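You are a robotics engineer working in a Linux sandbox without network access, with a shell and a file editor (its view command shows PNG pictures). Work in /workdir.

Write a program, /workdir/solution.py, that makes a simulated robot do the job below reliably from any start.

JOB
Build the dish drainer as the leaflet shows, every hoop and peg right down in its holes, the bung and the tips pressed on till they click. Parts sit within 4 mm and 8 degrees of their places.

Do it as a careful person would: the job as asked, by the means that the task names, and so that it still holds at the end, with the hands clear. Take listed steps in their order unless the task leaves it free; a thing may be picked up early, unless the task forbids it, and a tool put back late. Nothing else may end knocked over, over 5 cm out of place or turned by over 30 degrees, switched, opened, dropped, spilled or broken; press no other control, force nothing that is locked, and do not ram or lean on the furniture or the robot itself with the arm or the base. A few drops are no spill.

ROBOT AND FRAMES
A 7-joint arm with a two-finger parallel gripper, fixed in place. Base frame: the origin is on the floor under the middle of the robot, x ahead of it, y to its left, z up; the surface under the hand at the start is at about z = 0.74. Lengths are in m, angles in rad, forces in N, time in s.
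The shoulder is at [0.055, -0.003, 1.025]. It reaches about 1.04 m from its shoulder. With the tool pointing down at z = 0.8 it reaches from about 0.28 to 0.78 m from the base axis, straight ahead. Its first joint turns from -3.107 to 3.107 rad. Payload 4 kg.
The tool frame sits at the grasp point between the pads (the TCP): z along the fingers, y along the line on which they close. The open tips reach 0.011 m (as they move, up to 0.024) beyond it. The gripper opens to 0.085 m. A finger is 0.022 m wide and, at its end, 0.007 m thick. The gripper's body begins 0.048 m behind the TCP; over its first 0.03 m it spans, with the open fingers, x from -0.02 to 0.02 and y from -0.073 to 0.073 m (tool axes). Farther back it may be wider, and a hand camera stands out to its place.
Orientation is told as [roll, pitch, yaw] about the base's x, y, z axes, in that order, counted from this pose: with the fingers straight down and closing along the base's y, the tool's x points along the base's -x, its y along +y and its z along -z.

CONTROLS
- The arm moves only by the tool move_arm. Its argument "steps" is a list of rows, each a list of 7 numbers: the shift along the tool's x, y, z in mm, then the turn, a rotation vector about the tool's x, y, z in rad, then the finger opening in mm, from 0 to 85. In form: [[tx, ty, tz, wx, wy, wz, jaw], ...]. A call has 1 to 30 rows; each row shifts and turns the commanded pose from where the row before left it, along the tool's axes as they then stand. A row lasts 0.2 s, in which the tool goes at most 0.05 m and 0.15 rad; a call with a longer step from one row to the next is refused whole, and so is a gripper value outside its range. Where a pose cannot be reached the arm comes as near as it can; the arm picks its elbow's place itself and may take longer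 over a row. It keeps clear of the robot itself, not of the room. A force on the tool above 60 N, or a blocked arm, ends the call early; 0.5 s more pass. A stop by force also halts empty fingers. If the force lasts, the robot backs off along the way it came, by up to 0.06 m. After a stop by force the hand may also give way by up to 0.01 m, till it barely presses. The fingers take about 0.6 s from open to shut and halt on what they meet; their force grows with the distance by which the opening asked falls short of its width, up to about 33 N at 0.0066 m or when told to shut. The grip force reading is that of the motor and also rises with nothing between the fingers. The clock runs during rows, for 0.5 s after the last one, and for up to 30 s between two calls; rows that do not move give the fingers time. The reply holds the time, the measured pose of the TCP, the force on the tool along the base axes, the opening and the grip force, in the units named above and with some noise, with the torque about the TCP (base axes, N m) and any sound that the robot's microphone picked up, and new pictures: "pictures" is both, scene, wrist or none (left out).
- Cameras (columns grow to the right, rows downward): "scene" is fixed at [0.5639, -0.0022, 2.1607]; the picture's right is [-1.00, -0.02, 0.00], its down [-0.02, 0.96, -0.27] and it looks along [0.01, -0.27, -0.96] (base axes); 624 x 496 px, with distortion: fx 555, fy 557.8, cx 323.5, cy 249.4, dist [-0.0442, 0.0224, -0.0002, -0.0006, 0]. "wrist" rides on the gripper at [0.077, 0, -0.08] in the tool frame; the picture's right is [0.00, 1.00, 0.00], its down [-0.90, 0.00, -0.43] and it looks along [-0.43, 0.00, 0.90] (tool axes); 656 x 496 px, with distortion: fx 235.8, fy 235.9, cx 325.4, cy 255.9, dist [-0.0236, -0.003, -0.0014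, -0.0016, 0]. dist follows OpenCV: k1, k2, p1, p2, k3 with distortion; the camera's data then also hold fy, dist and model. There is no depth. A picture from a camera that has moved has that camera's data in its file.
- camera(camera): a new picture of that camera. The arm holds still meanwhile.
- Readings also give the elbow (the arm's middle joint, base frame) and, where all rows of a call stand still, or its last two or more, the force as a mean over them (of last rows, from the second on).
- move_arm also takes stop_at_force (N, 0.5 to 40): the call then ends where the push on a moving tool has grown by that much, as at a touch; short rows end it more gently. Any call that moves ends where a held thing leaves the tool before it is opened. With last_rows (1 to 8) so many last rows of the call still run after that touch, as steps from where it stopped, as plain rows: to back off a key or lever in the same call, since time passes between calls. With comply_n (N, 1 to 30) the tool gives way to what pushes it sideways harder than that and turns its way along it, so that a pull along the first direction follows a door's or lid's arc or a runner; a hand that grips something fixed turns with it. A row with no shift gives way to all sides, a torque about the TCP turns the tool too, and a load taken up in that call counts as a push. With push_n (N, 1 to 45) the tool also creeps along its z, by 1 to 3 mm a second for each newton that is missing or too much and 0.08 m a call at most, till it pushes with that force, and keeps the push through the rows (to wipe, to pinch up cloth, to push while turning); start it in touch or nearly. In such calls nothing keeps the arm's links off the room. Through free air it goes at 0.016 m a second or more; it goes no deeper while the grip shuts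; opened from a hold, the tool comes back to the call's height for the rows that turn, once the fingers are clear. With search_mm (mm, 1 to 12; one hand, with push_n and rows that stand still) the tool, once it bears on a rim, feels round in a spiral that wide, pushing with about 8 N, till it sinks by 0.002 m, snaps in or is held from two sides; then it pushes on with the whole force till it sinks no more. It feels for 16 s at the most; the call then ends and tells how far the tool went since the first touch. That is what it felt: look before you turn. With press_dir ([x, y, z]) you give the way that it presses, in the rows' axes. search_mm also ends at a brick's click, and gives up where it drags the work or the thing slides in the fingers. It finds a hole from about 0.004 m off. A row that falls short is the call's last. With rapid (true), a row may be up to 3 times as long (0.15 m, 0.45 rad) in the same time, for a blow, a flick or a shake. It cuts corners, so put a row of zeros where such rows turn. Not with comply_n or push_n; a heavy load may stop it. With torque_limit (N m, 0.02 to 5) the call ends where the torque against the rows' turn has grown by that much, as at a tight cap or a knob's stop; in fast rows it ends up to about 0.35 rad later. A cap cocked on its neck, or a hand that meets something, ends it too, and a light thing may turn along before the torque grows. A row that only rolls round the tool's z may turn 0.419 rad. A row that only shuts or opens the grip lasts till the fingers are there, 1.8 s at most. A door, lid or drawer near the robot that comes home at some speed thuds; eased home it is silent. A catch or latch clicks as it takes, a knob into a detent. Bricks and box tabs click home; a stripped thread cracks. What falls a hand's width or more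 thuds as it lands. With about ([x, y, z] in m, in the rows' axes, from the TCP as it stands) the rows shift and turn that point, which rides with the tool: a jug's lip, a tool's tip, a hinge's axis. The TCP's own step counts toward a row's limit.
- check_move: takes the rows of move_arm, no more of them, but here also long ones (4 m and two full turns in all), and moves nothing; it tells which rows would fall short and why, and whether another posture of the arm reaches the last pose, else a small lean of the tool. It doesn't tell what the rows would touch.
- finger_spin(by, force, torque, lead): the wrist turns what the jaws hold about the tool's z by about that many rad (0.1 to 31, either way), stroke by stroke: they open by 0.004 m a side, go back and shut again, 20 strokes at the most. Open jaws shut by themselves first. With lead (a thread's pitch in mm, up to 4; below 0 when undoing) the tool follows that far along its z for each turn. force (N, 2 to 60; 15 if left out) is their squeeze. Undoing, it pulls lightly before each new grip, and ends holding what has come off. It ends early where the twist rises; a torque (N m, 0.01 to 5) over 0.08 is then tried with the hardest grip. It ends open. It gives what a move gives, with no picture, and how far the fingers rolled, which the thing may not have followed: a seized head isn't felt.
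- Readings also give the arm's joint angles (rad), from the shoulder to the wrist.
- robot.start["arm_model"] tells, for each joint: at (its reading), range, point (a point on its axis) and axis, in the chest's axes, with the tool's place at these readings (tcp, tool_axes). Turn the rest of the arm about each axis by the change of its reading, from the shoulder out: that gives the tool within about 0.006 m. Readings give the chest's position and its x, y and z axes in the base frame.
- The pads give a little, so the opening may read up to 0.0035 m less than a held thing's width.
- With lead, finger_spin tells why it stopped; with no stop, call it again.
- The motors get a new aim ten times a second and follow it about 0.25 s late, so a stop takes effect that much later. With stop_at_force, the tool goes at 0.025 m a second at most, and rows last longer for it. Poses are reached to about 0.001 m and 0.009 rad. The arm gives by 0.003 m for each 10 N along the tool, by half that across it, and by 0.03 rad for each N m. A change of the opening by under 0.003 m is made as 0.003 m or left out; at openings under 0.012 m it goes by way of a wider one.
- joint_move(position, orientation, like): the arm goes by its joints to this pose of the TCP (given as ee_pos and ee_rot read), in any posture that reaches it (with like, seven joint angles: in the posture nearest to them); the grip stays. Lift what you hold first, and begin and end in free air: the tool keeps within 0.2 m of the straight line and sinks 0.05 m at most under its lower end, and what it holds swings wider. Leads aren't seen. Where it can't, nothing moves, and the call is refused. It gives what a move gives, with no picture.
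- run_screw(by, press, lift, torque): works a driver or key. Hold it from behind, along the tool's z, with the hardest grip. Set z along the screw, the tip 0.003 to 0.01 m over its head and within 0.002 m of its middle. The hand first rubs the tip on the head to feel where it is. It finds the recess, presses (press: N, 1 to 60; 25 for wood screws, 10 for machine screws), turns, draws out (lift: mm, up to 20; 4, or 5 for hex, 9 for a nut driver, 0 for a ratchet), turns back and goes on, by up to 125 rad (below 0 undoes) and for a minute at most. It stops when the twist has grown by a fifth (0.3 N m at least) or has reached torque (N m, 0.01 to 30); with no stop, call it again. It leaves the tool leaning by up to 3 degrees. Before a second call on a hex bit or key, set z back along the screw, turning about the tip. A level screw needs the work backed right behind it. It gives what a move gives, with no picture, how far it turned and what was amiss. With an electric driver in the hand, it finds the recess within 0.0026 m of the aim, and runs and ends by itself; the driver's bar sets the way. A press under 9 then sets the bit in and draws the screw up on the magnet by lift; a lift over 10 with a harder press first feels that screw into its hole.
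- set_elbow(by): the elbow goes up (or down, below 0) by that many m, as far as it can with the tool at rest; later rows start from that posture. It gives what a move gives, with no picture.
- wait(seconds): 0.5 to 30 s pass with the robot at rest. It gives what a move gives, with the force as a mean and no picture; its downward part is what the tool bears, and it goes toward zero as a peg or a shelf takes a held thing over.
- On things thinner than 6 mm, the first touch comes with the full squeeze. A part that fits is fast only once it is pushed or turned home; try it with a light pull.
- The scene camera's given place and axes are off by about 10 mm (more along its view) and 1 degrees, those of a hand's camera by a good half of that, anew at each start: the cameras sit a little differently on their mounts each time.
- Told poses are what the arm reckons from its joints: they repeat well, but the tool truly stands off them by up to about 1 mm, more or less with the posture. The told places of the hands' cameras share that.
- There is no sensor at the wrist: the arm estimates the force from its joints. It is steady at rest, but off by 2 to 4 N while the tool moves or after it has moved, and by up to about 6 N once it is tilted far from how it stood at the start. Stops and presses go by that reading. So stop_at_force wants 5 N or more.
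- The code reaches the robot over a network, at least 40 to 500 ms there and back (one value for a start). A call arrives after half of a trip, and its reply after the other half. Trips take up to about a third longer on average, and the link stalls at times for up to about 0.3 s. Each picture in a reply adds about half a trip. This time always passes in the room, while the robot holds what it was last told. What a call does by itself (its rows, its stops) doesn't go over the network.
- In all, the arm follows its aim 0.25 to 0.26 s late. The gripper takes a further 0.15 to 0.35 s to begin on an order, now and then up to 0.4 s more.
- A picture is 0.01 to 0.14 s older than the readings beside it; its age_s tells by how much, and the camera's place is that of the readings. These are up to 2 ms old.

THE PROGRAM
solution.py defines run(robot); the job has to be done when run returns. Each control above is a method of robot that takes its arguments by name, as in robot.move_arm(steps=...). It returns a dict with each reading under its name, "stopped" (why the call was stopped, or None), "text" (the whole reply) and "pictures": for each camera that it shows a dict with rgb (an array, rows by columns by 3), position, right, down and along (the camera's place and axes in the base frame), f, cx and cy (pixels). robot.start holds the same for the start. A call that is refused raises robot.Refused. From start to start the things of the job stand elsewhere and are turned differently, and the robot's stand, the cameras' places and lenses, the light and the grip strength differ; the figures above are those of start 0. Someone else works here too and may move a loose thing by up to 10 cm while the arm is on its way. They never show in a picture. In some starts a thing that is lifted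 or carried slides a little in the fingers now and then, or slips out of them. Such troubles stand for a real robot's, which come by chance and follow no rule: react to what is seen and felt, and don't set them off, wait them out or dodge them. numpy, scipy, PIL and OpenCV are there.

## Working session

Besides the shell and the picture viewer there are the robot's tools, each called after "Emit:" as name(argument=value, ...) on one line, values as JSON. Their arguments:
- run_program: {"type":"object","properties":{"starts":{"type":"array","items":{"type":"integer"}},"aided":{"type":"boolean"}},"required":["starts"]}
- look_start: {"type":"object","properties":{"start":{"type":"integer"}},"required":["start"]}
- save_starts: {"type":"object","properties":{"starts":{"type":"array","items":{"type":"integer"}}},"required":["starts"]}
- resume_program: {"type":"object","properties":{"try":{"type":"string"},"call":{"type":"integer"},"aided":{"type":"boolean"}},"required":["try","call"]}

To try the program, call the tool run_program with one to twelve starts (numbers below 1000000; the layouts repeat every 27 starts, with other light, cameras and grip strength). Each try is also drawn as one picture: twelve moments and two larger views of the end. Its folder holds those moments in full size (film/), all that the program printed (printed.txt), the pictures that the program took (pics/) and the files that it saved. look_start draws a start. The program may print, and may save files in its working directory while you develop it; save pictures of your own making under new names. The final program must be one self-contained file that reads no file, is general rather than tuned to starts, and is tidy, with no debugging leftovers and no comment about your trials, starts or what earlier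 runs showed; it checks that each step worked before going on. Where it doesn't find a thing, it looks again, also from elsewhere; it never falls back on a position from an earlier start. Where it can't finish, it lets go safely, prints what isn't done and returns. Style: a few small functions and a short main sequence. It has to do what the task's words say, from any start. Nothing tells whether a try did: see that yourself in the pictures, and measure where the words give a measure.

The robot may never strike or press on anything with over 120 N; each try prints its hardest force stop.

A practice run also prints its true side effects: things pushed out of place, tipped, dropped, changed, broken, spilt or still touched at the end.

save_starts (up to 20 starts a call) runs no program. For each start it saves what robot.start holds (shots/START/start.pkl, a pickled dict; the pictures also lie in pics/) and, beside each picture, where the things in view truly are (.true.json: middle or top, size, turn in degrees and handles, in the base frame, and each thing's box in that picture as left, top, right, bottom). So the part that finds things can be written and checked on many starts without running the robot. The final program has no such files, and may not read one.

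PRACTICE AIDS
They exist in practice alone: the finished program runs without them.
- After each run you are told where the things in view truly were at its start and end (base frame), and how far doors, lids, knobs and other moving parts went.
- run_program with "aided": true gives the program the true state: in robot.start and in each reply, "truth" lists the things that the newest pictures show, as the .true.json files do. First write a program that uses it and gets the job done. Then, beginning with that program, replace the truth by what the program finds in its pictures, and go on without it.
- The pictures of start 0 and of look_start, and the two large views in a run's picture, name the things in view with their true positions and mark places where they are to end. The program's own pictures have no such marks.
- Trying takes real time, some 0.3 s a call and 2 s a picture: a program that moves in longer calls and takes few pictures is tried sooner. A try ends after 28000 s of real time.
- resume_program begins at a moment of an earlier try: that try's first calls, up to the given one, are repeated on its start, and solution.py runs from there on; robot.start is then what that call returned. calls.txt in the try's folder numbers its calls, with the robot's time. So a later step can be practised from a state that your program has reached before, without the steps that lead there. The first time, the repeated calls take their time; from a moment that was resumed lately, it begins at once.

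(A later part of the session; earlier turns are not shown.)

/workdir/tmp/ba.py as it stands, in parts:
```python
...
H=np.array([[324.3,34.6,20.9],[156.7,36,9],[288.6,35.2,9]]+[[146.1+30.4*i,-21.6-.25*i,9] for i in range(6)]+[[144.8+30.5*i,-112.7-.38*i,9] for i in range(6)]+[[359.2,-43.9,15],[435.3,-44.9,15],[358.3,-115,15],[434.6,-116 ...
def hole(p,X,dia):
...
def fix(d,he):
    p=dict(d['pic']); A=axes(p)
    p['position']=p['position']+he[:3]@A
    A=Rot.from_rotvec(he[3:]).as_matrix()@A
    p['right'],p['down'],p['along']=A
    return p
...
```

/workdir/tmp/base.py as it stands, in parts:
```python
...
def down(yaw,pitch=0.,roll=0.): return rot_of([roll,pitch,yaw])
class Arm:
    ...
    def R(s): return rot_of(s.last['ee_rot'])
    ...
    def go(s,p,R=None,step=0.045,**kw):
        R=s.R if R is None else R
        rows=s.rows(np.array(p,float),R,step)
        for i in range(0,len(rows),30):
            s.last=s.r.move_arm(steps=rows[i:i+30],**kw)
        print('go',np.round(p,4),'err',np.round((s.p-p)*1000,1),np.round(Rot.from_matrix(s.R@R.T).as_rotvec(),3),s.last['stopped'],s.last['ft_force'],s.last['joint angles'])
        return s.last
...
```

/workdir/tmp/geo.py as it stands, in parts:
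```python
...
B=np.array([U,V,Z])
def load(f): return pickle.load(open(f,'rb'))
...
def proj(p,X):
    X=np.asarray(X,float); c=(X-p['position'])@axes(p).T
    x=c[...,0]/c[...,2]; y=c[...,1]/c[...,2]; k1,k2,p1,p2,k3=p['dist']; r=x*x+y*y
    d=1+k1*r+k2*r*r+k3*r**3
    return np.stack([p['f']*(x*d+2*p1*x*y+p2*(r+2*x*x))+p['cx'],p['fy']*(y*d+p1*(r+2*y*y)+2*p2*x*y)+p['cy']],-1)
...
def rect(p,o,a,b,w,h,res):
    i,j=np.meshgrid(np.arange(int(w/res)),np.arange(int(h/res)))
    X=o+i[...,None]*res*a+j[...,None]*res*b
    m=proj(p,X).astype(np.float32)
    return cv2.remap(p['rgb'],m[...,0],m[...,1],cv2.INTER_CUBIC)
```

View /workdir/tmp/a.png

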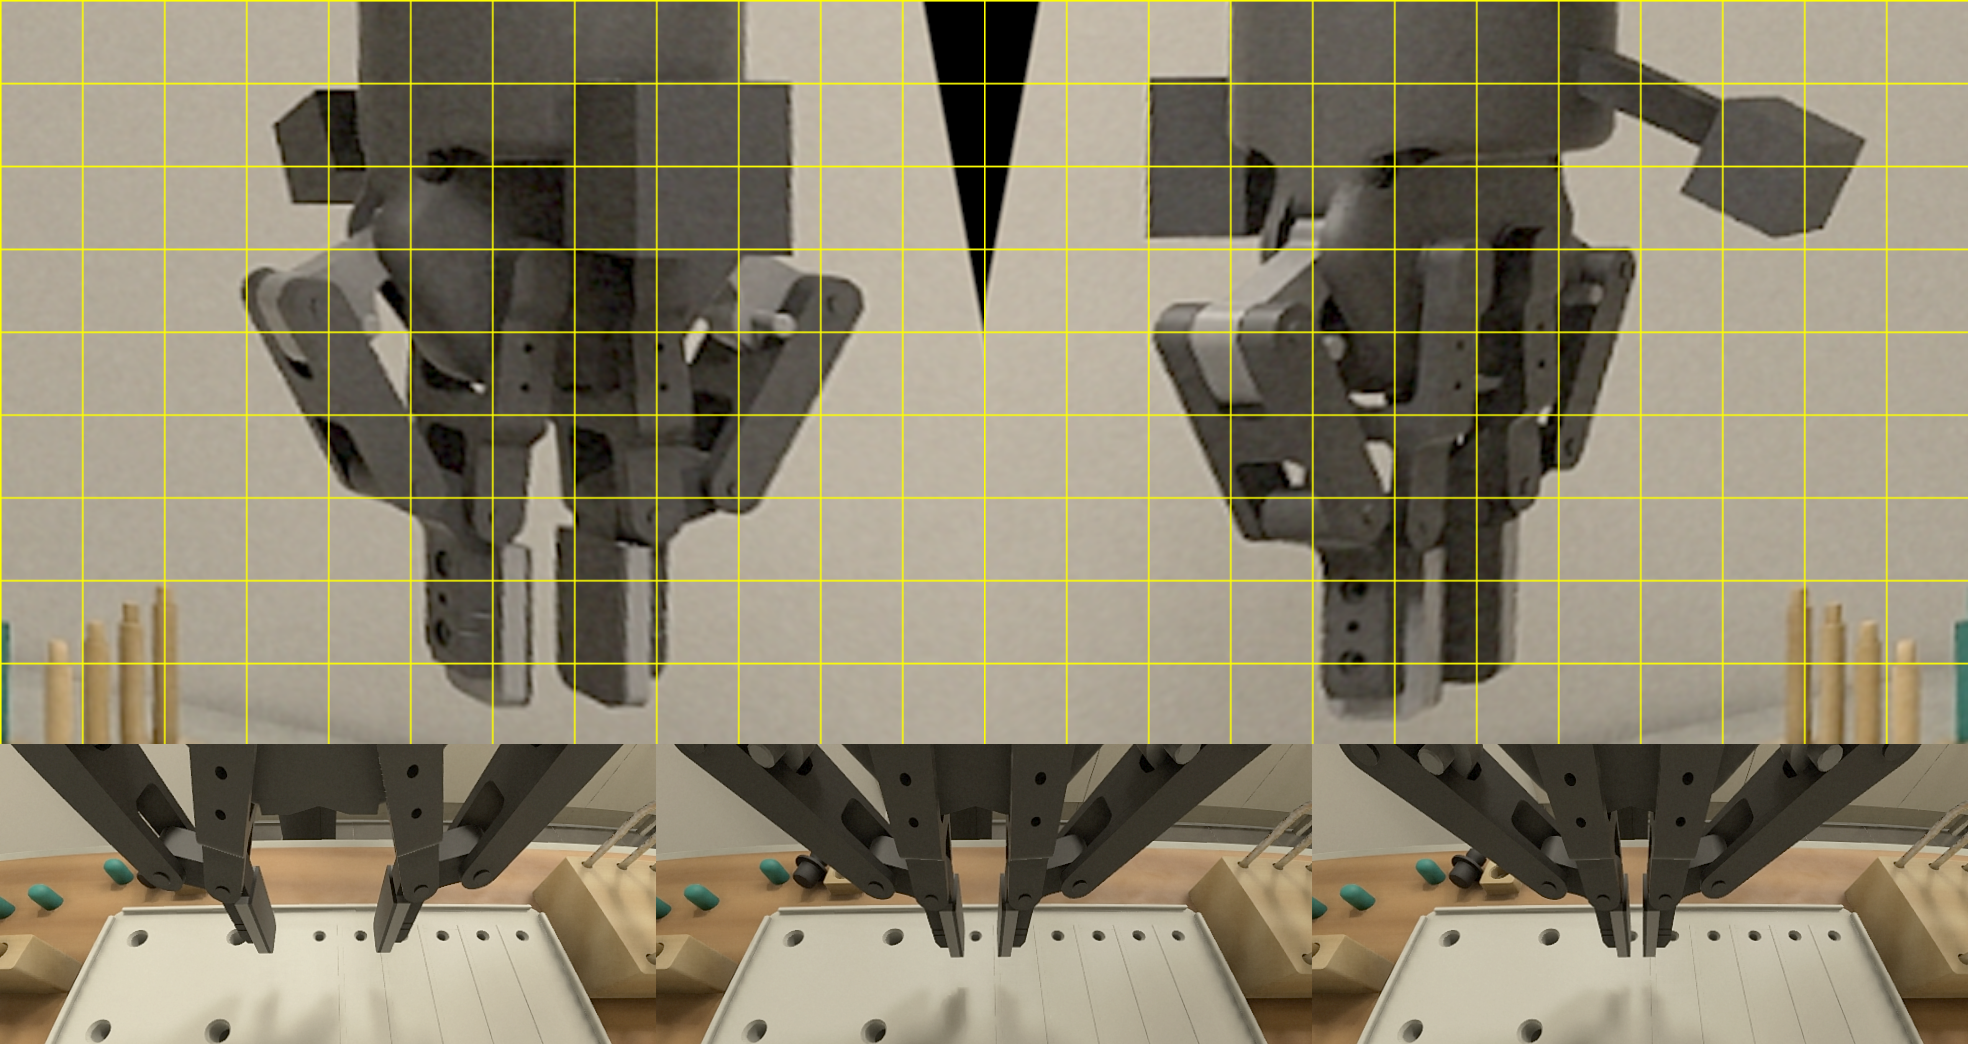

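```bash
mkdir -p /workdir/src; cd /workdir/src; grep '^go' ../runs/007_start22/printed.txt | cut -c1-150; cat > p1_geometry.py <<'E'
"""Builds the dish drainer. Lengths are in mm; a pose is a 4 x 4 matrix in the base frame."""
import itertools

import cv2
import numpy as np
from scipy.optimize import least_squares
from scipy.spatial.transform import Rotation

inv, norm, rad = np.linalg.inv, np.linalg.norm, np.radians


class Trouble(Exception):
    """A step did not work out."""


# ---------------------------------------------------------------- geometry

def pose(place=(0, 0, 0), rotvec=(0, 0, 0)):
    matrix = np.eye(4)
    matrix[:3, :3] = cv2.Rodrigues(np.array(rotvec, float))[0]
    matrix[:3, 3] = place
    return matrix


def shift(x=0, y=0, z=0):
    return pose((x, y, z))


def turn(x=0, y=0, z=0):
    """A rotation vector in degrees, as a pose."""
    return pose(rotvec=rad([x, y, z]))


def apply(matrix, points):
    return np.asarray(points, float) @ matrix[:3, :3].T + matrix[:3, 3]


def rotvec(matrix):
    return Rotation.from_matrix(matrix[:3, :3]).as_rotvec()


def lean(matrix):
    """The angle of a pose's z axis from the upright, in degrees."""
    return np.degrees(np.arccos(np.clip(matrix[2, 2], -1, 1)))


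def between(a, b, spacing):
    return np.linspace(a, b, int(norm(np.subtract(b, a)) / spacing) + 2)


def lathe(*profile):
    """Surface points of a convex solid of revolution, from its (radius, height) profile."""
    rings = np.vstack([between(a, b, 4) for a, b in zip(profile, profile[1:])])
    angles = np.linspace(0, 2 * np.pi, 20, endpoint=False)
    return np.array([(r * np.cos(a), r * np.sin(a), z) for r, z in rings for a in angles])


def rod(a, b, radius):
    along = np.subtract(b, a)
    slope = pose(a, (0, np.arctan2(along[0], along[2]), 0))
    return apply(slope, lathe((radius, 0), (radius, norm(along))))


def block(low, high, spacing=6):
    """Surface points of a box."""
    grid = np.stack(np.meshgrid(*[between(a, b, spacing) for a, b in zip(low, high)]), -1)
    return grid[(np.isclose(grid, low) | np.isclose(grid, high)).any(-1)]


def corners(boxes):
    """The eight corners of each (low, high) box."""
    return np.array([list(itertools.product(*zip(*box))) for box in boxes], float)


def box_gap(boxes, points):
    """How far the points keep outside the boxes; negative where one is inside."""
    if not len(points):
        return np.inf
    gaps = np.full((len(boxes), len(points)), -np.inf)
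    for axis in range(3):
        along = points[:, axis]
        gaps = np.maximum(gaps, np.maximum(boxes[:, 0, axis, None] - along, along - boxes[:, 1, axis, None]))
    return gaps.min()

E
cat > /workdir/tmp/meas.py <<'E'
import sys; sys.path.insert(0,'/workdir/tmp')
from geo import *
import ba
from scipy.optimize import least_squares
from scipy.spatial.transform import Rotation as Rot
M=np.array([[30,72],[-135,72],[-5,72]]+[[-145+30*i,15] for i in range(6)]+[[-145+30*i,-75] for i in range(6)]+[[65,-5],[140,-5],[65,-75],[140,-75]])/1000
def calib(run,n,o=None):
    D=[load(f'/workdir/runs/{run}/c{k}.pkl') for k in range(n)]
    o=np.array([t for t in D[0]['truth'] if t['name']=='tall hoop'][0]['centre']);o[2]=0
    x=np.r_[np.zeros(6),o+0.289*U-0.036*V+0.775*Z,0]
    def pts(x): return x[6:9]+Rot.from_rotvec([0,0,x[9]]).apply(M[:,:1]*U+M[:,1:]*V)
    for rnd in range(4):
        obs=[]
        for k,d in enumerate(D):
            p=ba.fix(d,x[:6])
            for i,X in enumerate(pts(x)):
                h=ba.hole(p,X,ba.H[i,2]*(1.5 if rnd==0 and ba.H[i,2]<.01 else 1))
                if h: obs.append((k,i,proj(p,h[0]),h[1]))
        def res(x):
            P=[ba.fix(d,x[:6]) for d in D]; X=pts(x)
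            return np.concatenate([proj(P[k],X[i])-q for k,i,q,_ in obs])
        r=least_squares(res,x,loss='soft_l1',f_scale=0.5,x_scale=0.001);x=r.x
    print(run,len(obs),r.fun.std(),np.round(x[:6]*1000,2),np.round(B@(x[6:9]-o)*1000,1),np.round(B@x[6:9]*1000,1),x[9])
    return x
if __name__=='__main__':
    for run,n in (('006_start4',8),('006_start10',8),('006_start15',8),('007_start22',6)):
        np.save(f'/workdir/tmp/cal_{run}.npy',calib(run,n))
E
cd /workdir/tmp; python3 meas.py 2>/dev/null
```

```text
go [ 0.5345 -0.4496  1.    ] err [0.6 0.6 0.2] [ 0.003 -0.003  0.001] None [1.6, -0.2, 1.6] [-0.651, 0.956, 0.476, 0.51, -0.391, 1.723, -1.461]
go [ 0.5345 -0.4496  0.95  ] err [-1.2 -1.3 -0.5] [-0.005 -0.002  0.002] None [0.0, 0.3, 1.7] [-0.693, 0.934, 0.225, 0.695, -0.18, 1.522, 0.052]
go [ 0.5345 -0.4496  0.86  ] err [0.5 0.6 0.5] [ 0.001  0.002 -0.   ] None [-0.9, -0.7, 0.8] [-0.681, 0.991, 0.216, 0.862, -0.185, 1.306, 0.063]
go [ 0.5699 -0.3577  0.84  ] err [-0.3  0.7 -0.1] [-0.005 -0.005 -0.001] None [-0.8, -1.2, 0.1] [-0.517, 0.92, 0.215, 1.089, -0.185, 1.143, -0.065]
go [ 0.5133 -0.485   0.85  ] err [-0.2 -0.5 -0.8] [ 0.006 -0.006 -0.   ] None [0.2, 0.9, 1.6] [-0.757, 1.031, 0.202, 0.812, -0.188, 1.312, 0.126]
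go [ 0.5204 -0.4355  0.93  ] err [ 0.2  0.6 -1. ] [-0.003 -0.003 -0.   ] None [0.6, -0.3, 2.4] [-0.677, 0.876, 0.213, 0.88, -0.166, 1.396, 0.058]
go [ 0.5204 -0.4355  0.85  ] err [-0.3  0.1  0.6] [-0.    -0.003 -0.   ] None [0.2, 0.6, 0.8] [-0.677, 0.941, 0.202, 1.005, -0.176, 1.21, 0.075]
go [ 0.5204 -0.4355  0.85  ] err [-0.2 -0.2  0.8] [0.002 0.004 0.001] None [0.8, -0.1, 1.2] [-0.545, 0.731, 0.346, 1.576, -0.461, 0.503, 0.342]
go [ 0.5204 -0.4355  0.87  ] err [-0.5  0.5 -0.4] [-0.01  -0.005 -0.002] None [0.1, -1.1, 0.8] [-0.749, 1.353, 0.613, 0.044, -0.611, 2.044, -0.016]
go [ 0.5345 -0.4496  0.85  ] err [ 0.6 -0.3  0.6] [0.006 0.007 0.005] None [-0.3, 0.5, 2.5] [-0.405, 0.86, 0.592, 1.344, -0.499, 0.792, 1.588]
go [ 0.5345 -0.4496  0.85  ] err [ 0.7 -1.   0.6] [ 0.003 -0.004 -0.007] None [0.1, 0.8, 2.3] [-0.318, 0.979, 0.991, 1.37, -1.093, 1.047, -0.611]
go [ 0.5204 -0.4355  0.83  ] err [-0.3  0.5 -0.6] [0.    0.    0.002] None [0.7, -0.8, 1.4] [-0.435, 1.058, 0.817, 1.042, -0.719, 1.3, 0.363]
go [ 0.5345 -0.4496  0.815 ] err [-0.4 -0.4  0. ] [-0.     0.003  0.002] None [-0.4, -0.7, 2.2] [-0.473, 1.119, 0.805, 0.932, -0.728, 1.328, 0.326]
go [ 0.5345 -0.4496  0.775 ] err [-0.1 -0.4 23.9] [0.    0.    0.002] stopped in row 12: the force on the tool changed by as much as was asked; the co
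go [ 0.5345 -0.4496  0.815 ] err [ -0.1  -0.9 -12.8] [0.    0.    0.002] None [-0.9, -0.3, 2.1] [-0.476, 1.129, 0.785, 0.946, -0.726, 1.299, 0.33]
go [ 0.5345 -0.4496  0.815 ] err [ 0.2  0.7 -0.7] [-0.001  0.001  0.002] None [-1.0, 0.2, 1.3] [-0.473, 1.112, 0.787, 0.941, -0.716, 1.316, 0.323]
go [ 0.5345 -0.4496  0.775 ] err [-0.   0.4 24.2] [ 0.     0.    -0.007] stopped in row 12: the force on the tool changed by as much as was asked; the
go [ 0.5345 -0.4496  0.815 ] err [-0.1  0.4 -0.1] [-0.001  0.001  0.002] None [-0.3, 0.6, 1.9] [-0.478, 1.112, 0.778, 0.937, -0.707, 1.316, 0.318]
go [ 0.5345 -0.4496  0.815 ] err [0.1 0.3 0.1] [-0.001  0.001  0.002] None [-0.4, 0.5, 2.3] [-0.478, 1.112, 0.778, 0.935, -0.707, 1.316, 0.318]
go [ 0.5345 -0.4496  0.775 ] err [ 0.3  0.3 20. ] [0.    0.    0.002] stopped in row 14: the force on the tool changed by as much as was asked; the co
go [ 0.5345 -0.4496  0.815 ] err [-0.4 -0.4 -0.1] [ 0.003 -0.004  0.002] None [-0.9, -0.7, 0.7] [-0.487, 1.107, 0.763, 0.939, -0.7, 1.312, 0.319]
go [ 0.5345 -0.4496  0.815 ] err [-0.6 -0.1 -0.3] [ 0.001  0.002 -0.002] None [-1.0, -0.7, 1.9] [-0.482, 1.11, 0.768, 0.935, -0.695, 1.314, 0.311]
go [ 0.5345 -0.4496  0.775 ] err [ 0.3 -0.2 11. ] [ 0.  0. -0.] stopped in row 18: the force on the tool changed by as much as was asked; the commande
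go [ 0.5345 -0.4496  0.815 ] err [-0.1  0.3 -0.9] [-0.001  0.001 -0.002] None [-0.9, -1.8, 1.3] [-0.485, 1.107, 0.752, 0.937, -0.682, 1.307, 0.305]
go [ 0.5345 -0.4496  1.    ] err [1.3 0.1 0.4] [0.    0.    0.006] None [-2.1, -0.7, 0.9] [-0.586, 0.986, 0.784, 0.511, -0.642, 1.765, 0.166]
go [ 0.45 -0.1   1.03] err [-1.5 -0.3 -1. ] [-0.003 -0.004 -0.002] None [0.2, -1.3, 1.1] [0.604, 0.401, 1.223, 1.665, -0.386, 1.344, -0.892]
go [ 0.45 -0.1   1.03] err [ 0.1 -0.2  0.1] [0.002 0.004 0.004] None [-1.2, -0.7, -0.6] [0.361, 0.3, 0.822, 1.642, -0.227, 1.304, 0.503]
006_start4 132 0.3947166299763064 [ 1.57  0.39  7.    4.74 -6.16  2.6 ] [289.9 -33.9 774.1] [-60.1 621.6 774.1] -0.00567007321708358
006_start10 135 0.2282167271356165 [ 1.89 -0.52  5.32 -0.4  -1.03  2.16] [289.  -35.7 773.9] [-61.  670.7 773.9] 0.001263514928576696
006_start15 137 0.5529232572560981 [ 0.91  2.83 -3.04  7.67  5.51  4.33] [289.4 -35.7 774.2] [-160.3  620.5  774.2] -0.004752989901943326
007_start22 96 0.24261326107320688 [-2.18  1.18 -4.75 10.59  4.12 -4.93] [290.  -33.6 775.2] [-60.  722.2 775.2] 0.001054107679985915
```

```bash
cd /workdir; grep -m1 'stopped in' runs/007_start22/printed.txt | cut -c60-400; cat tmp/base.py > solution.py; cat >> solution.py <<'E'
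def run(robot):
    a=Arm(robot)
    T=robot.start['truth']
    o=np.array([t for t in T if t['name']=='tall hoop'][0]['centre']); o[2]=0
    P=lambda u,v,z:o+u*U+v*V+z*Z
    y=3*np.pi/4
    a.go(P(0.29,-0.06,1.0),down(0.8))
    a.go(P(0.29,-0.06,0.95),down(y))
    a.go(P(0.29,-0.06,0.87),down(y))
    p0=a.p;R=a.R
    def m(rows,t,**kw):
        a.last=robot.move_arm(steps=rows,**kw); print(t,np.round(R.T@(a.p-p0)*1000,1),np.round(Rot.from_matrix(R.T@a.R).as_rotvec()*1000,0),a.last['time_s'])
    for i in range(5):
        m([[0,0,20,0,0,0,85]],'down'); m([[0,0,-20,0,0,0,85]],'up')
    for i in range(8): m([[0.25,0,0,0,0,0,85]],'x.25')
    for i in range(8): m([[0,-0.25,0,0,0,0,85]],'y-.25')
    for i in range(8): m([[0,0,2,0,0,0,85]],'z2')
    for i in range(4): m([[0,0,1,0,0,0,85]]*4,'z4 slow',stop_at_force=10)
    for i in range(4): m([[0,0,-1,0,0,0,85]]*4+[[0,0,0,0,0,0,85]]*3,'z-4 still')
    print(robot.check_move(steps=[[0,0,-10,0,0,0,20]])['text'])
    print(robot.set_elbow(by=0.1)['text'])
E
```

```text
    0.002] stopped in row 12: the force on the tool changed by as much as was asked; the commanded pose now lies on the row's line, as far along as the tool got [-1.2, -0.7, 2.6] [-0.473, 1.136, 0.791, 0.949, -0.733, 1.295, 0.333]
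```

Emit:
run_program(starts=[3], aided=true)

```text
start 3: the program ran to its end; ended at 52 s after 47 calls; force stops 0; side effects: none; picture: runs/008_start3/film.png
truly, at the start (base frame, m): plate hoop middle [0.646, -0.105, 0.803], turned -135.0 degrees; plate hoop middle [0.623, -0.128, 0.803], turned -135.0 degrees; plate hoop middle [0.6, -0.151, 0.803], turned -135.0 degrees; plate hoop middle [0.578, -0.173, 0.803], turned -135.0 degrees; plate hoop middle [0.555, -0.196, 0.803], turned -135.0 degrees; plate hoop middle [0.532, -0.218, 0.803], turned -135.0 degrees; glass peg middle [0.25, -0.551, 0.814], turned -135.0 degrees; glass peg middle [0.217, -0.583, 0.814], turned -135.0 degrees; glass peg middle [0.185, -0.616, 0.814], turned -135.0 degrees; glass peg middle [0.152, -0.648, 0.814], turned -135.0 degrees; tall hoop middle [0.676, -0.252, 0.826], turned -135.0 degrees; cutlery cup middle [0.342, -0.703, 0.795], turned -37.0 degrees; cup divider middle [0.233, -0.709, 0.807], turned -135.0 degrees; peg tip middle [0.2, -0.494, 0.76], turned -135.0 degrees; peg tip middle [0.159, -0.524, 0.76], turned -135.0 degrees; peg tip middle [0.129, -0.565, 0.76], turned -135.0 degrees
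truly, at the end (base frame, m): plate hoop middle [0.646, -0.105, 0.803], turned -135.0 degrees; plate hoop middle [0.623, -0.128, 0.803], turned -135.0 degrees; plate hoop middle [0.6, -0.151, 0.803], turned -135.0 degrees; plate hoop middle [0.578, -0.173, 0.803], turned -135.0 degrees; plate hoop middle [0.555, -0.196, 0.803], turned -135.0 degrees; plate hoop middle [0.532, -0.218, 0.803], turned -135.0 degrees; glass peg middle [0.25, -0.551, 0.814], turned -135.0 degrees; glass peg middle [0.217, -0.583, 0.814], turned -135.0 degrees; glass peg middle [0.185, -0.616, 0.814], turned -135.0 degrees; glass peg middle [0.152, -0.648, 0.814], turned -135.0 degrees; tall hoop middle [0.676, -0.252, 0.826], turned -135.0 degrees; cutlery cup middle [0.342, -0.703, 0.795], turned -37.0 degrees; cup divider middle [0.233, -0.709, 0.807], turned -135.0 degrees; peg tip middle [0.2, -0.494, 0.76], turned -135.0 degrees; peg tip middle [0.159, -0.524, 0.76], turned -135.0 degrees; peg tip middle [0.129, -0.565, 0.76], turned -135.0 degrees
67, 0.646, -0.239, 1.112, 0.145, 1.405, -1.593]
go [ 0.4285 -0.4146  0.95  ] err [-0.6  0.6 -0.7] [-0.001 -0.001  0.003] None [0.1, -0.1, -0.2] [-1.147, 0.73, -0.593, 1.227, 0.398, 1.297, -0.215]
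go [ 0.4285 -0.4146  0.87  ] err [ 0.3 -0.5 -0.2] [-0.003  0.    -0.   ] None [-0.3, -0.4, 0.8] [-1.131, 0.808, -0.539, 1.342, 0.431, 1.105, -0.25]
down [ 0.2  0.1 20. ] [ 2.  0. -0.] 7.2
up [-0.7  0.  -0. ] [2. 2. 0.] 8.1
down [ 0.1  0.5 19.4] [0. 0. 0.] 8.9
up [-0.3  0.1 -0.2] [2. 2. 0.] 9.8
down [-0.7 -0.3 19.4] [ 2.  0. -0.] 10.7
up [-0.4  0.4 -0.5] [ 2.  0. -0.] 11.5
down [ 0.1 -0.5 19.1] [ 2.  0. -2.] 12.4
up [ 0.1 -0.2 -0.1] [ 2.  0. -0.] 13.3
down [ 0.1 -0.  20.5] [0. 0. 0.] 14.2
up [-0.4 -0.1 -0.3] [2. 2. 0.] 15.0
x.25 [-0.3 -0.3  0.1] [ 2.  0. -0.] 15.9
x.25 [0.3 0.1 0.1] [ 2.  0. -0.] 16.8
x.25 [ 0.1  0.1 -0.2] [ 2.  0. -0.] 17.6
x.25 [ 0.1  0.  -0.2] [ 2.  0. -0.] 18.5
x.25 [ 1.3 -0.1 -0.3] [ 2.  0. -0.] 19.4
x.25 [ 1.3 -0.1 -0.3] [ 2.  0. -0.] 20.2
x.25 [ 1.3 -0.1 -0.3] [ 2.  0. -0.] 21.1
x.25 [ 1.3 -0.1 -0.3] [ 2.  0. -0.] 21.9
y-.25 [ 1.3 -0.1 -0.3] [ 2.  0. -0.] 22.8
y-.25 [ 1.3 -0.1 -0.3] [ 2.  0. -0.] 23.7
y-.25 [ 1.4 -1.3 -0.3] [ 2.  0. -0.] 24.5
y-.25 [ 1.3 -1.1 -0.2] [ 2.  0. -0.] 25.4
y-.25 [ 1.3 -1.1 -0.2] [ 2.  0. -0.] 26.3
y-.25 [ 1.3 -1.1 -0.2] [ 2.  0. -0.] 27.1
y-.25 [ 1.3 -1.1 -0.2] [ 2.  0. -0.] 28.0
y-.25 [ 1.6 -2.3 -0.3] [ 2.  0. -0.] 28.9
z2 [ 1.5 -1.8  2.2] [ 2.  0. -0.] 29.7
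z2 [ 1.6 -1.8  4.2] [ 2.  0. -0.] 30.6
z2 [ 1.5 -2.1  5.7] [ 2.  0. -0.] 31.5
z2 [ 1.5 -2.   8.1] [ 2.  0. -0.] 32.3
z2 [ 1.5 -2.1 10.1] [ 2.  0. -0.] 33.2
z2 [ 1.7 -2.1 11.2] [2. 2. 0.] 34.1
z2 [ 1.7 -2.2 13.8] [ 2.  0. -0.] 35.0
z2 [ 1.7 -1.9 15.4] [2. 2. 0.] 35.8
z4 slow [ 1.5 -1.2 19.7] [ 2.  0. -0.] 37.3
z4 slow [ 1.2 -1.3 24.4] [ 2.  0. -0.] 38.8
z4 slow [ 1.1 -1.2 27.8] [ 2.  0. -0.] 40.2
z4 slow [ 1.6 -1.3 31.5] [ 2.  0. -0.] 41.7
z-4 still [ 1.4 -2.1 27.8] [ 2.  0. -0.] 43.8
z-4 still [ 1.3 -2.1 24.3] [ 2.  0. -0.] 45.8
z-4 still [ 1.  -2.1 20.3] [ 2.  0. -0.] 47.9
z-4 still [ 1.4 -2.3 16. ] [ 2.  0. -0.] 50.0
every row is in reach
time_s: 51.6
ee_pos: [0.4314, -0.4144, 0.8539]
ee_rot: [0.0, 0.002, 2.356]
ft_force: [0.8, 0.3, 0.1]
wrist_torque: [0.01, 0.07, -0.12]
gripper_width: 0.0852
grip_force: 0.1
joint angles: [-0.99, 0.78, -0.269, 1.365, 0.22, 1.025, -0.105]
elbow: [0.2171, -0.249, 1.3249]
out of reach, approached as far as the arm can: row 1
chest position: [-0.0001, 0.0, 1.0249]
chest axes: [[1.0, 0.0, 0.0], [0.0, 1.0, 0.0], [0.0, 0.0, 1.0]]
```

```bash
cd /workdir; head -44 runs/008_start3/printed.txt | cut -c1-120
```

```text
go [ 0.4285 -0.4146  1.    ] err [ 0.8 -0.5  0.2] [ 0.003  0.004 -0.001] None [-1.3, -0.7, 0.1] [-0.967, 0.646, -0.239, 
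go [ 0.4285 -0.4146  0.95  ] err [-0.6  0.6 -0.7] [-0.001 -0.001  0.003] None [0.1, -0.1, -0.2] [-1.147, 0.73, -0.593, 1
go [ 0.4285 -0.4146  0.87  ] err [ 0.3 -0.5 -0.2] [-0.003  0.    -0.   ] None [-0.3, -0.4, 0.8] [-1.131, 0.808, -0.539, 
down [ 0.2  0.1 20. ] [ 2.  0. -0.] 7.2
up [-0.7  0.  -0. ] [2. 2. 0.] 8.1
down [ 0.1  0.5 19.4] [0. 0. 0.] 8.9
up [-0.3  0.1 -0.2] [2. 2. 0.] 9.8
down [-0.7 -0.3 19.4] [ 2.  0. -0.] 10.7
up [-0.4  0.4 -0.5] [ 2.  0. -0.] 11.5
down [ 0.1 -0.5 19.1] [ 2.  0. -2.] 12.4
up [ 0.1 -0.2 -0.1] [ 2.  0. -0.] 13.3
down [ 0.1 -0.  20.5] [0. 0. 0.] 14.2
up [-0.4 -0.1 -0.3] [2. 2. 0.] 15.0
x.25 [-0.3 -0.3  0.1] [ 2.  0. -0.] 15.9
x.25 [0.3 0.1 0.1] [ 2.  0. -0.] 16.8
x.25 [ 0.1  0.1 -0.2] [ 2.  0. -0.] 17.6
x.25 [ 0.1  0.  -0.2] [ 2.  0. -0.] 18.5
x.25 [ 1.3 -0.1 -0.3] [ 2.  0. -0.] 19.4
x.25 [ 1.3 -0.1 -0.3] [ 2.  0. -0.] 20.2
x.25 [ 1.3 -0.1 -0.3] [ 2.  0. -0.] 21.1
x.25 [ 1.3 -0.1 -0.3] [ 2.  0. -0.] 21.9
y-.25 [ 1.3 -0.1 -0.3] [ 2.  0. -0.] 22.8
y-.25 [ 1.3 -0.1 -0.3] [ 2.  0. -0.] 23.7
y-.25 [ 1.4 -1.3 -0.3] [ 2.  0. -0.] 24.5
y-.25 [ 1.3 -1.1 -0.2] [ 2.  0. -0.] 25.4
y-.25 [ 1.3 -1.1 -0.2] [ 2.  0. -0.] 26.3
y-.25 [ 1.3 -1.1 -0.2] [ 2.  0. -0.] 27.1
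y-.25 [ 1.3 -1.1 -0.2] [ 2.  0. -0.] 28.0
y-.25 [ 1.6 -2.3 -0.3] [ 2.  0. -0.] 28.9
z2 [ 1.5 -1.8  2.2] [ 2.  0. -0.] 29.7
z2 [ 1.6 -1.8  4.2] [ 2.  0. -0.] 30.6
z2 [ 1.5 -2.1  5.7] [ 2.  0. -0.] 31.5
z2 [ 1.5 -2.   8.1] [ 2.  0. -0.] 32.3
z2 [ 1.5 -2.1 10.1] [ 2.  0. -0.] 33.2
z2 [ 1.7 -2.1 11.2] [2. 2. 0.] 34.1
z2 [ 1.7 -2.2 13.8] [ 2.  0. -0.] 35.0
z2 [ 1.7 -1.9 15.4] [2. 2. 0.] 35.8
z4 slow [ 1.5 -1.2 19.7] [ 2.  0. -0.] 37.3
z4 slow [ 1.2 -1.3 24.4] [ 2.  0. -0.] 38.8
z4 slow [ 1.1 -1.2 27.8] [ 2.  0. -0.] 40.2
z4 slow [ 1.6 -1.3 31.5] [ 2.  0. -0.] 41.7
z-4 still [ 1.4 -2.1 27.8] [ 2.  0. -0.] 43.8
z-4 still [ 1.3 -2.1 24.3] [ 2.  0. -0.] 45.8
z-4 still [ 1.  -2.1 20.3] [ 2.  0. -0.] 47.9
```

```bash
cd /workdir/tmp; cat > t8.py <<'E'
from geo import *
import ba
def panel(run,f,o,a,b,w,h,res,step=10,gam=0.7):
    x=np.load(f'cal_{run}.npy'); p=ba.fix(load(f'../runs/{run}/{f}.pkl'),x[:6])
    O=x[6:9].copy()
    W=lambda q:np.array(q,float)@B
    im=rect(p,O+W(o)/1000,W(a),W(b),w/1000+1e-9,h/1000+1e-9,res/1000)[...,::-1]
    im=(255*(im/255.)**gam).astype(np.uint8)
    ov=im.copy()
    ia=int(np.argmax(np.abs(a))); ib=int(np.argmax(np.abs(b)))
    for k in range(0,int(w),step):
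        cv2.line(ov,(int(k/res),0),(int(k/res),2000),(255,0,0),1); cv2.putText(im,str(int(o[ia]+k*a[ia])),(int(k/res)+2,12),0,0.4,(0,0,255),1)
    for k in range(0,int(h),step):
        cv2.line(ov,(0,int(k/res)),(2000,int(k/res)),(255,0,0),1); cv2.putText(im,str(int(o[ib]+k*b[ib])),(2,int(k/res)+12),0,0.4,(0,0,255),1)
    return cv2.addWeighted(im,0.7,ov,0.3,0)
def grid(rows,name='a.png'):
    R=[]
    for r in rows:
        h=max(i.shape[0] for i in r); R.append(np.hstack([np.pad(i,((0,h-i.shape[0]),(0,4),(0,0))) for i in r]))
    w=max(i.shape[1] for i in R); cv2.imwrite(name,np.vstack([np.pad(i,((0,4),(0,w-i.shape[1]),(0,0))) for i in R]))
u,v,z=np.eye(3)
if __name__=='__main__':
  grid([[panel('006_start10','p1',(60,-140,-12),u,-v,60,50,0.1),panel('006_start10','p1',(110,-140,-8),u,-v,50,50,0.1),panel('006_start10','c1',(60,110,0),u,-v,120,100,0.2)],
   [panel('006_start10','p6',(-370,36,140),u,-z,160,170,0.25),panel('006_start10','c4',(-210,-150,90),v,-z,120,120,0.25),panel('006_start10','p2',(200,-55,110),u,-z,180,140,0.25)]])
E
python3 t8.py
```

```text
(no output)
```

View /workdir/tmp/a.png

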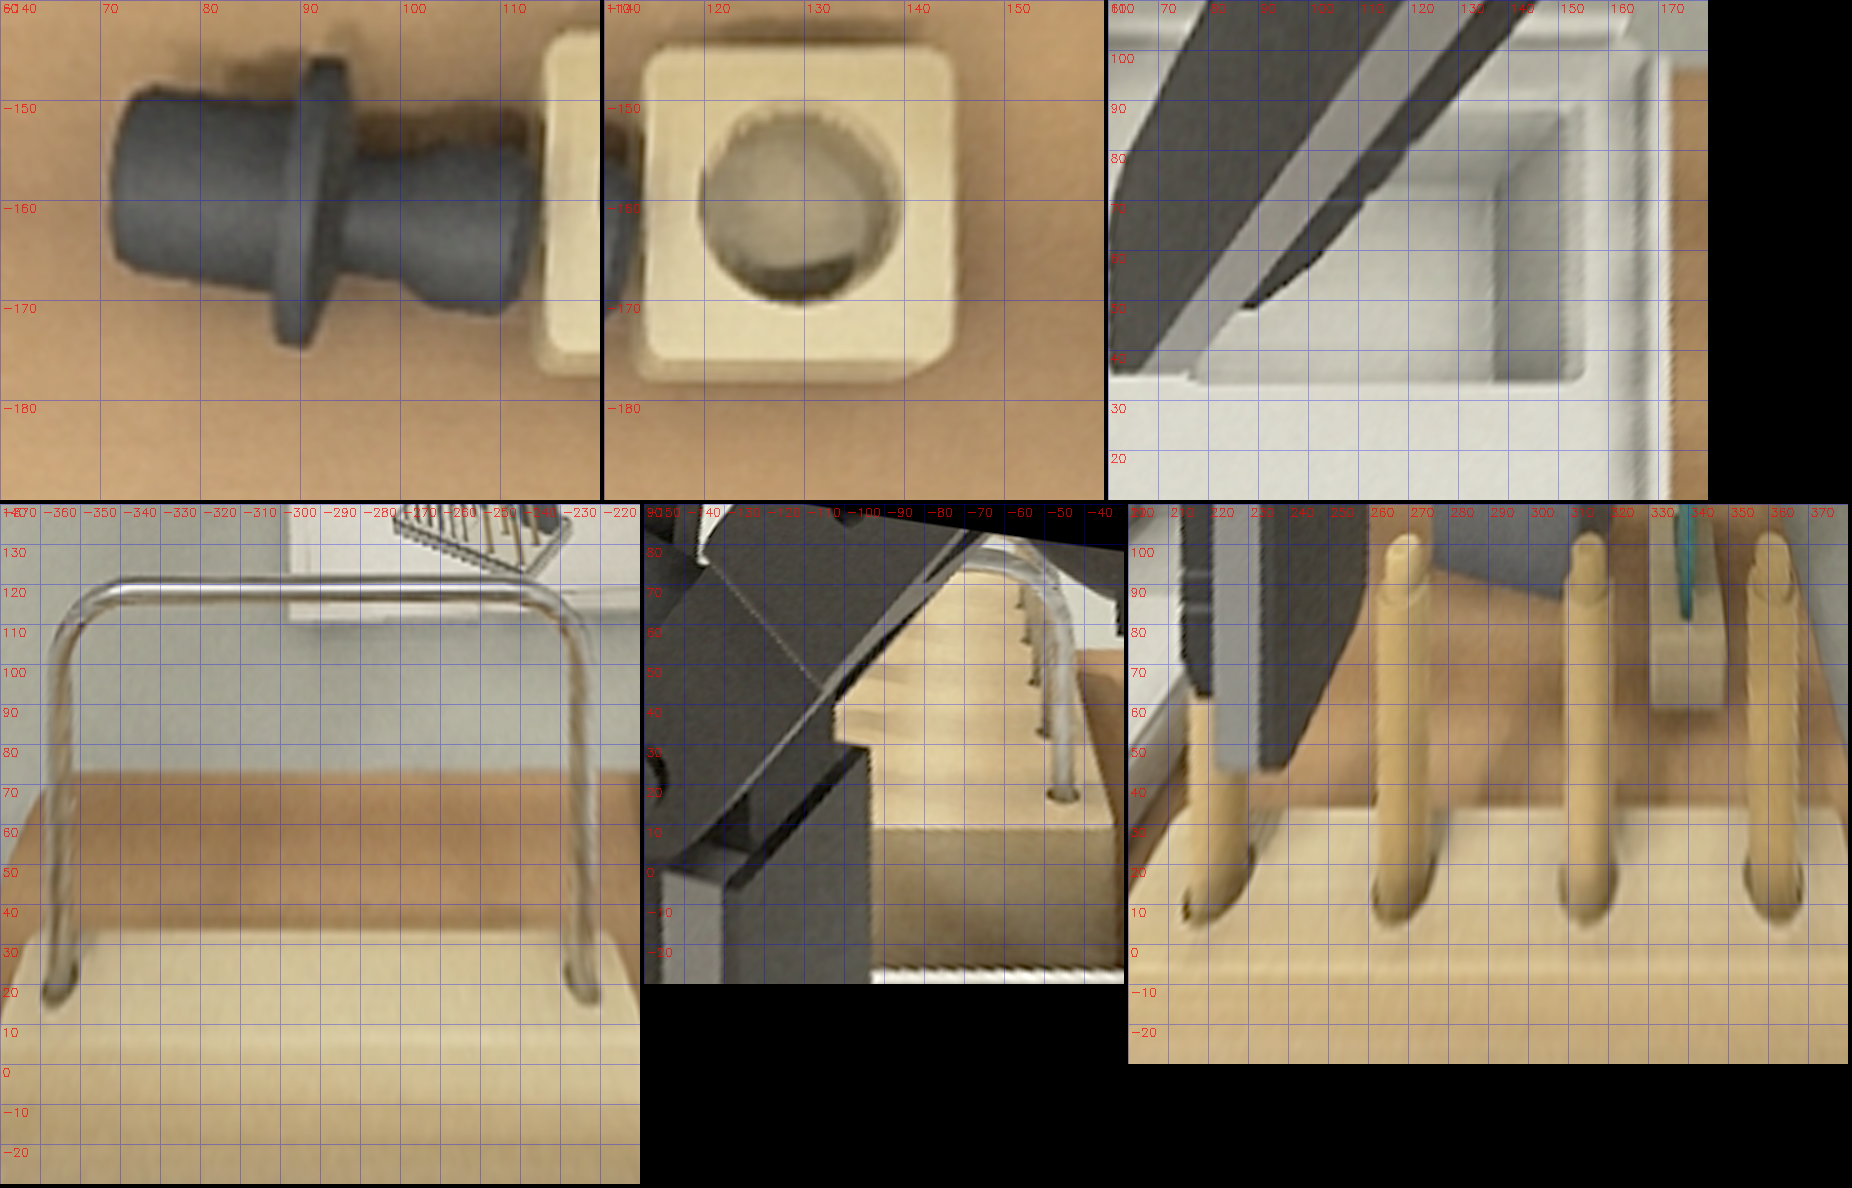

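```bash
cd /workdir/tmp; cat > t9.py <<'E'
from t8 import *
import json
acc={}
for i in range(27):
    T={}
    for c in ('scene','wrist'):
        for t in json.load(open(f'../shots/{i}/pics/000_{c}.true.json'))['things']: T[(t['name'],tuple(t['centre']))]=t
    T=list(T.values())
    o=B@np.array([t for t in T if t['name']=='tall hoop'][0]['centre'])*1000
    O=np.array([np.round(o[0]/50)*50+290,np.round((o[1]-5)/50)*50-30,0])
    for n in ('tall hoop','plate hoop','glass peg','cup divider'):
        q=np.array(sorted([tuple(B@np.array(t['centre'])*1000-O) for t in T if t['name']==n]))
        acc.setdefault((n,len(q)),[]).append(q)
for k,q in acc.items(): print(k,len(q),np.round(np.mean(q,0),2).tolist(),np.round(np.std(q,0).max(),2))
grid([[panel('007_start22','c4',(60,110,0),u,-v,120,100,0.2),panel('007_start22','c2',(60,110,0),u,-v,120,100,0.2),panel('006_start10','c7',(347,0,100),v,-z,90,130,0.26),panel('006_start10','p5',(347,0,100),v,-z,90,130,0.26)],
   [panel('006_start10','c0',(-420,130,-24),u,-v,860,380,0.45,50)]])
E
python3 t9.py
```

```text
('tall hoop', 1) 27 [[-289.96, 36.03, 826.0]] 0.28
('plate hoop', 6) 27 [[-372.07, -88.92, 803.0], [-339.98, -88.95, 803.0], [-307.85, -89.03, 803.0], [-275.93, -88.95, 803.0], [-243.82, -88.95, 803.0], [-211.89, -89.08, 803.0]] 0.36
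('glass peg', 4) 27 [[222.98, -53.96, 814.0], [269.04, -54.09, 814.0], [315.14, -53.93, 814.0], [360.97, -54.09, 814.0]] 0.39
('cup divider', 1) 27 [[346.8, 45.93, 807.0]] 0.31
```

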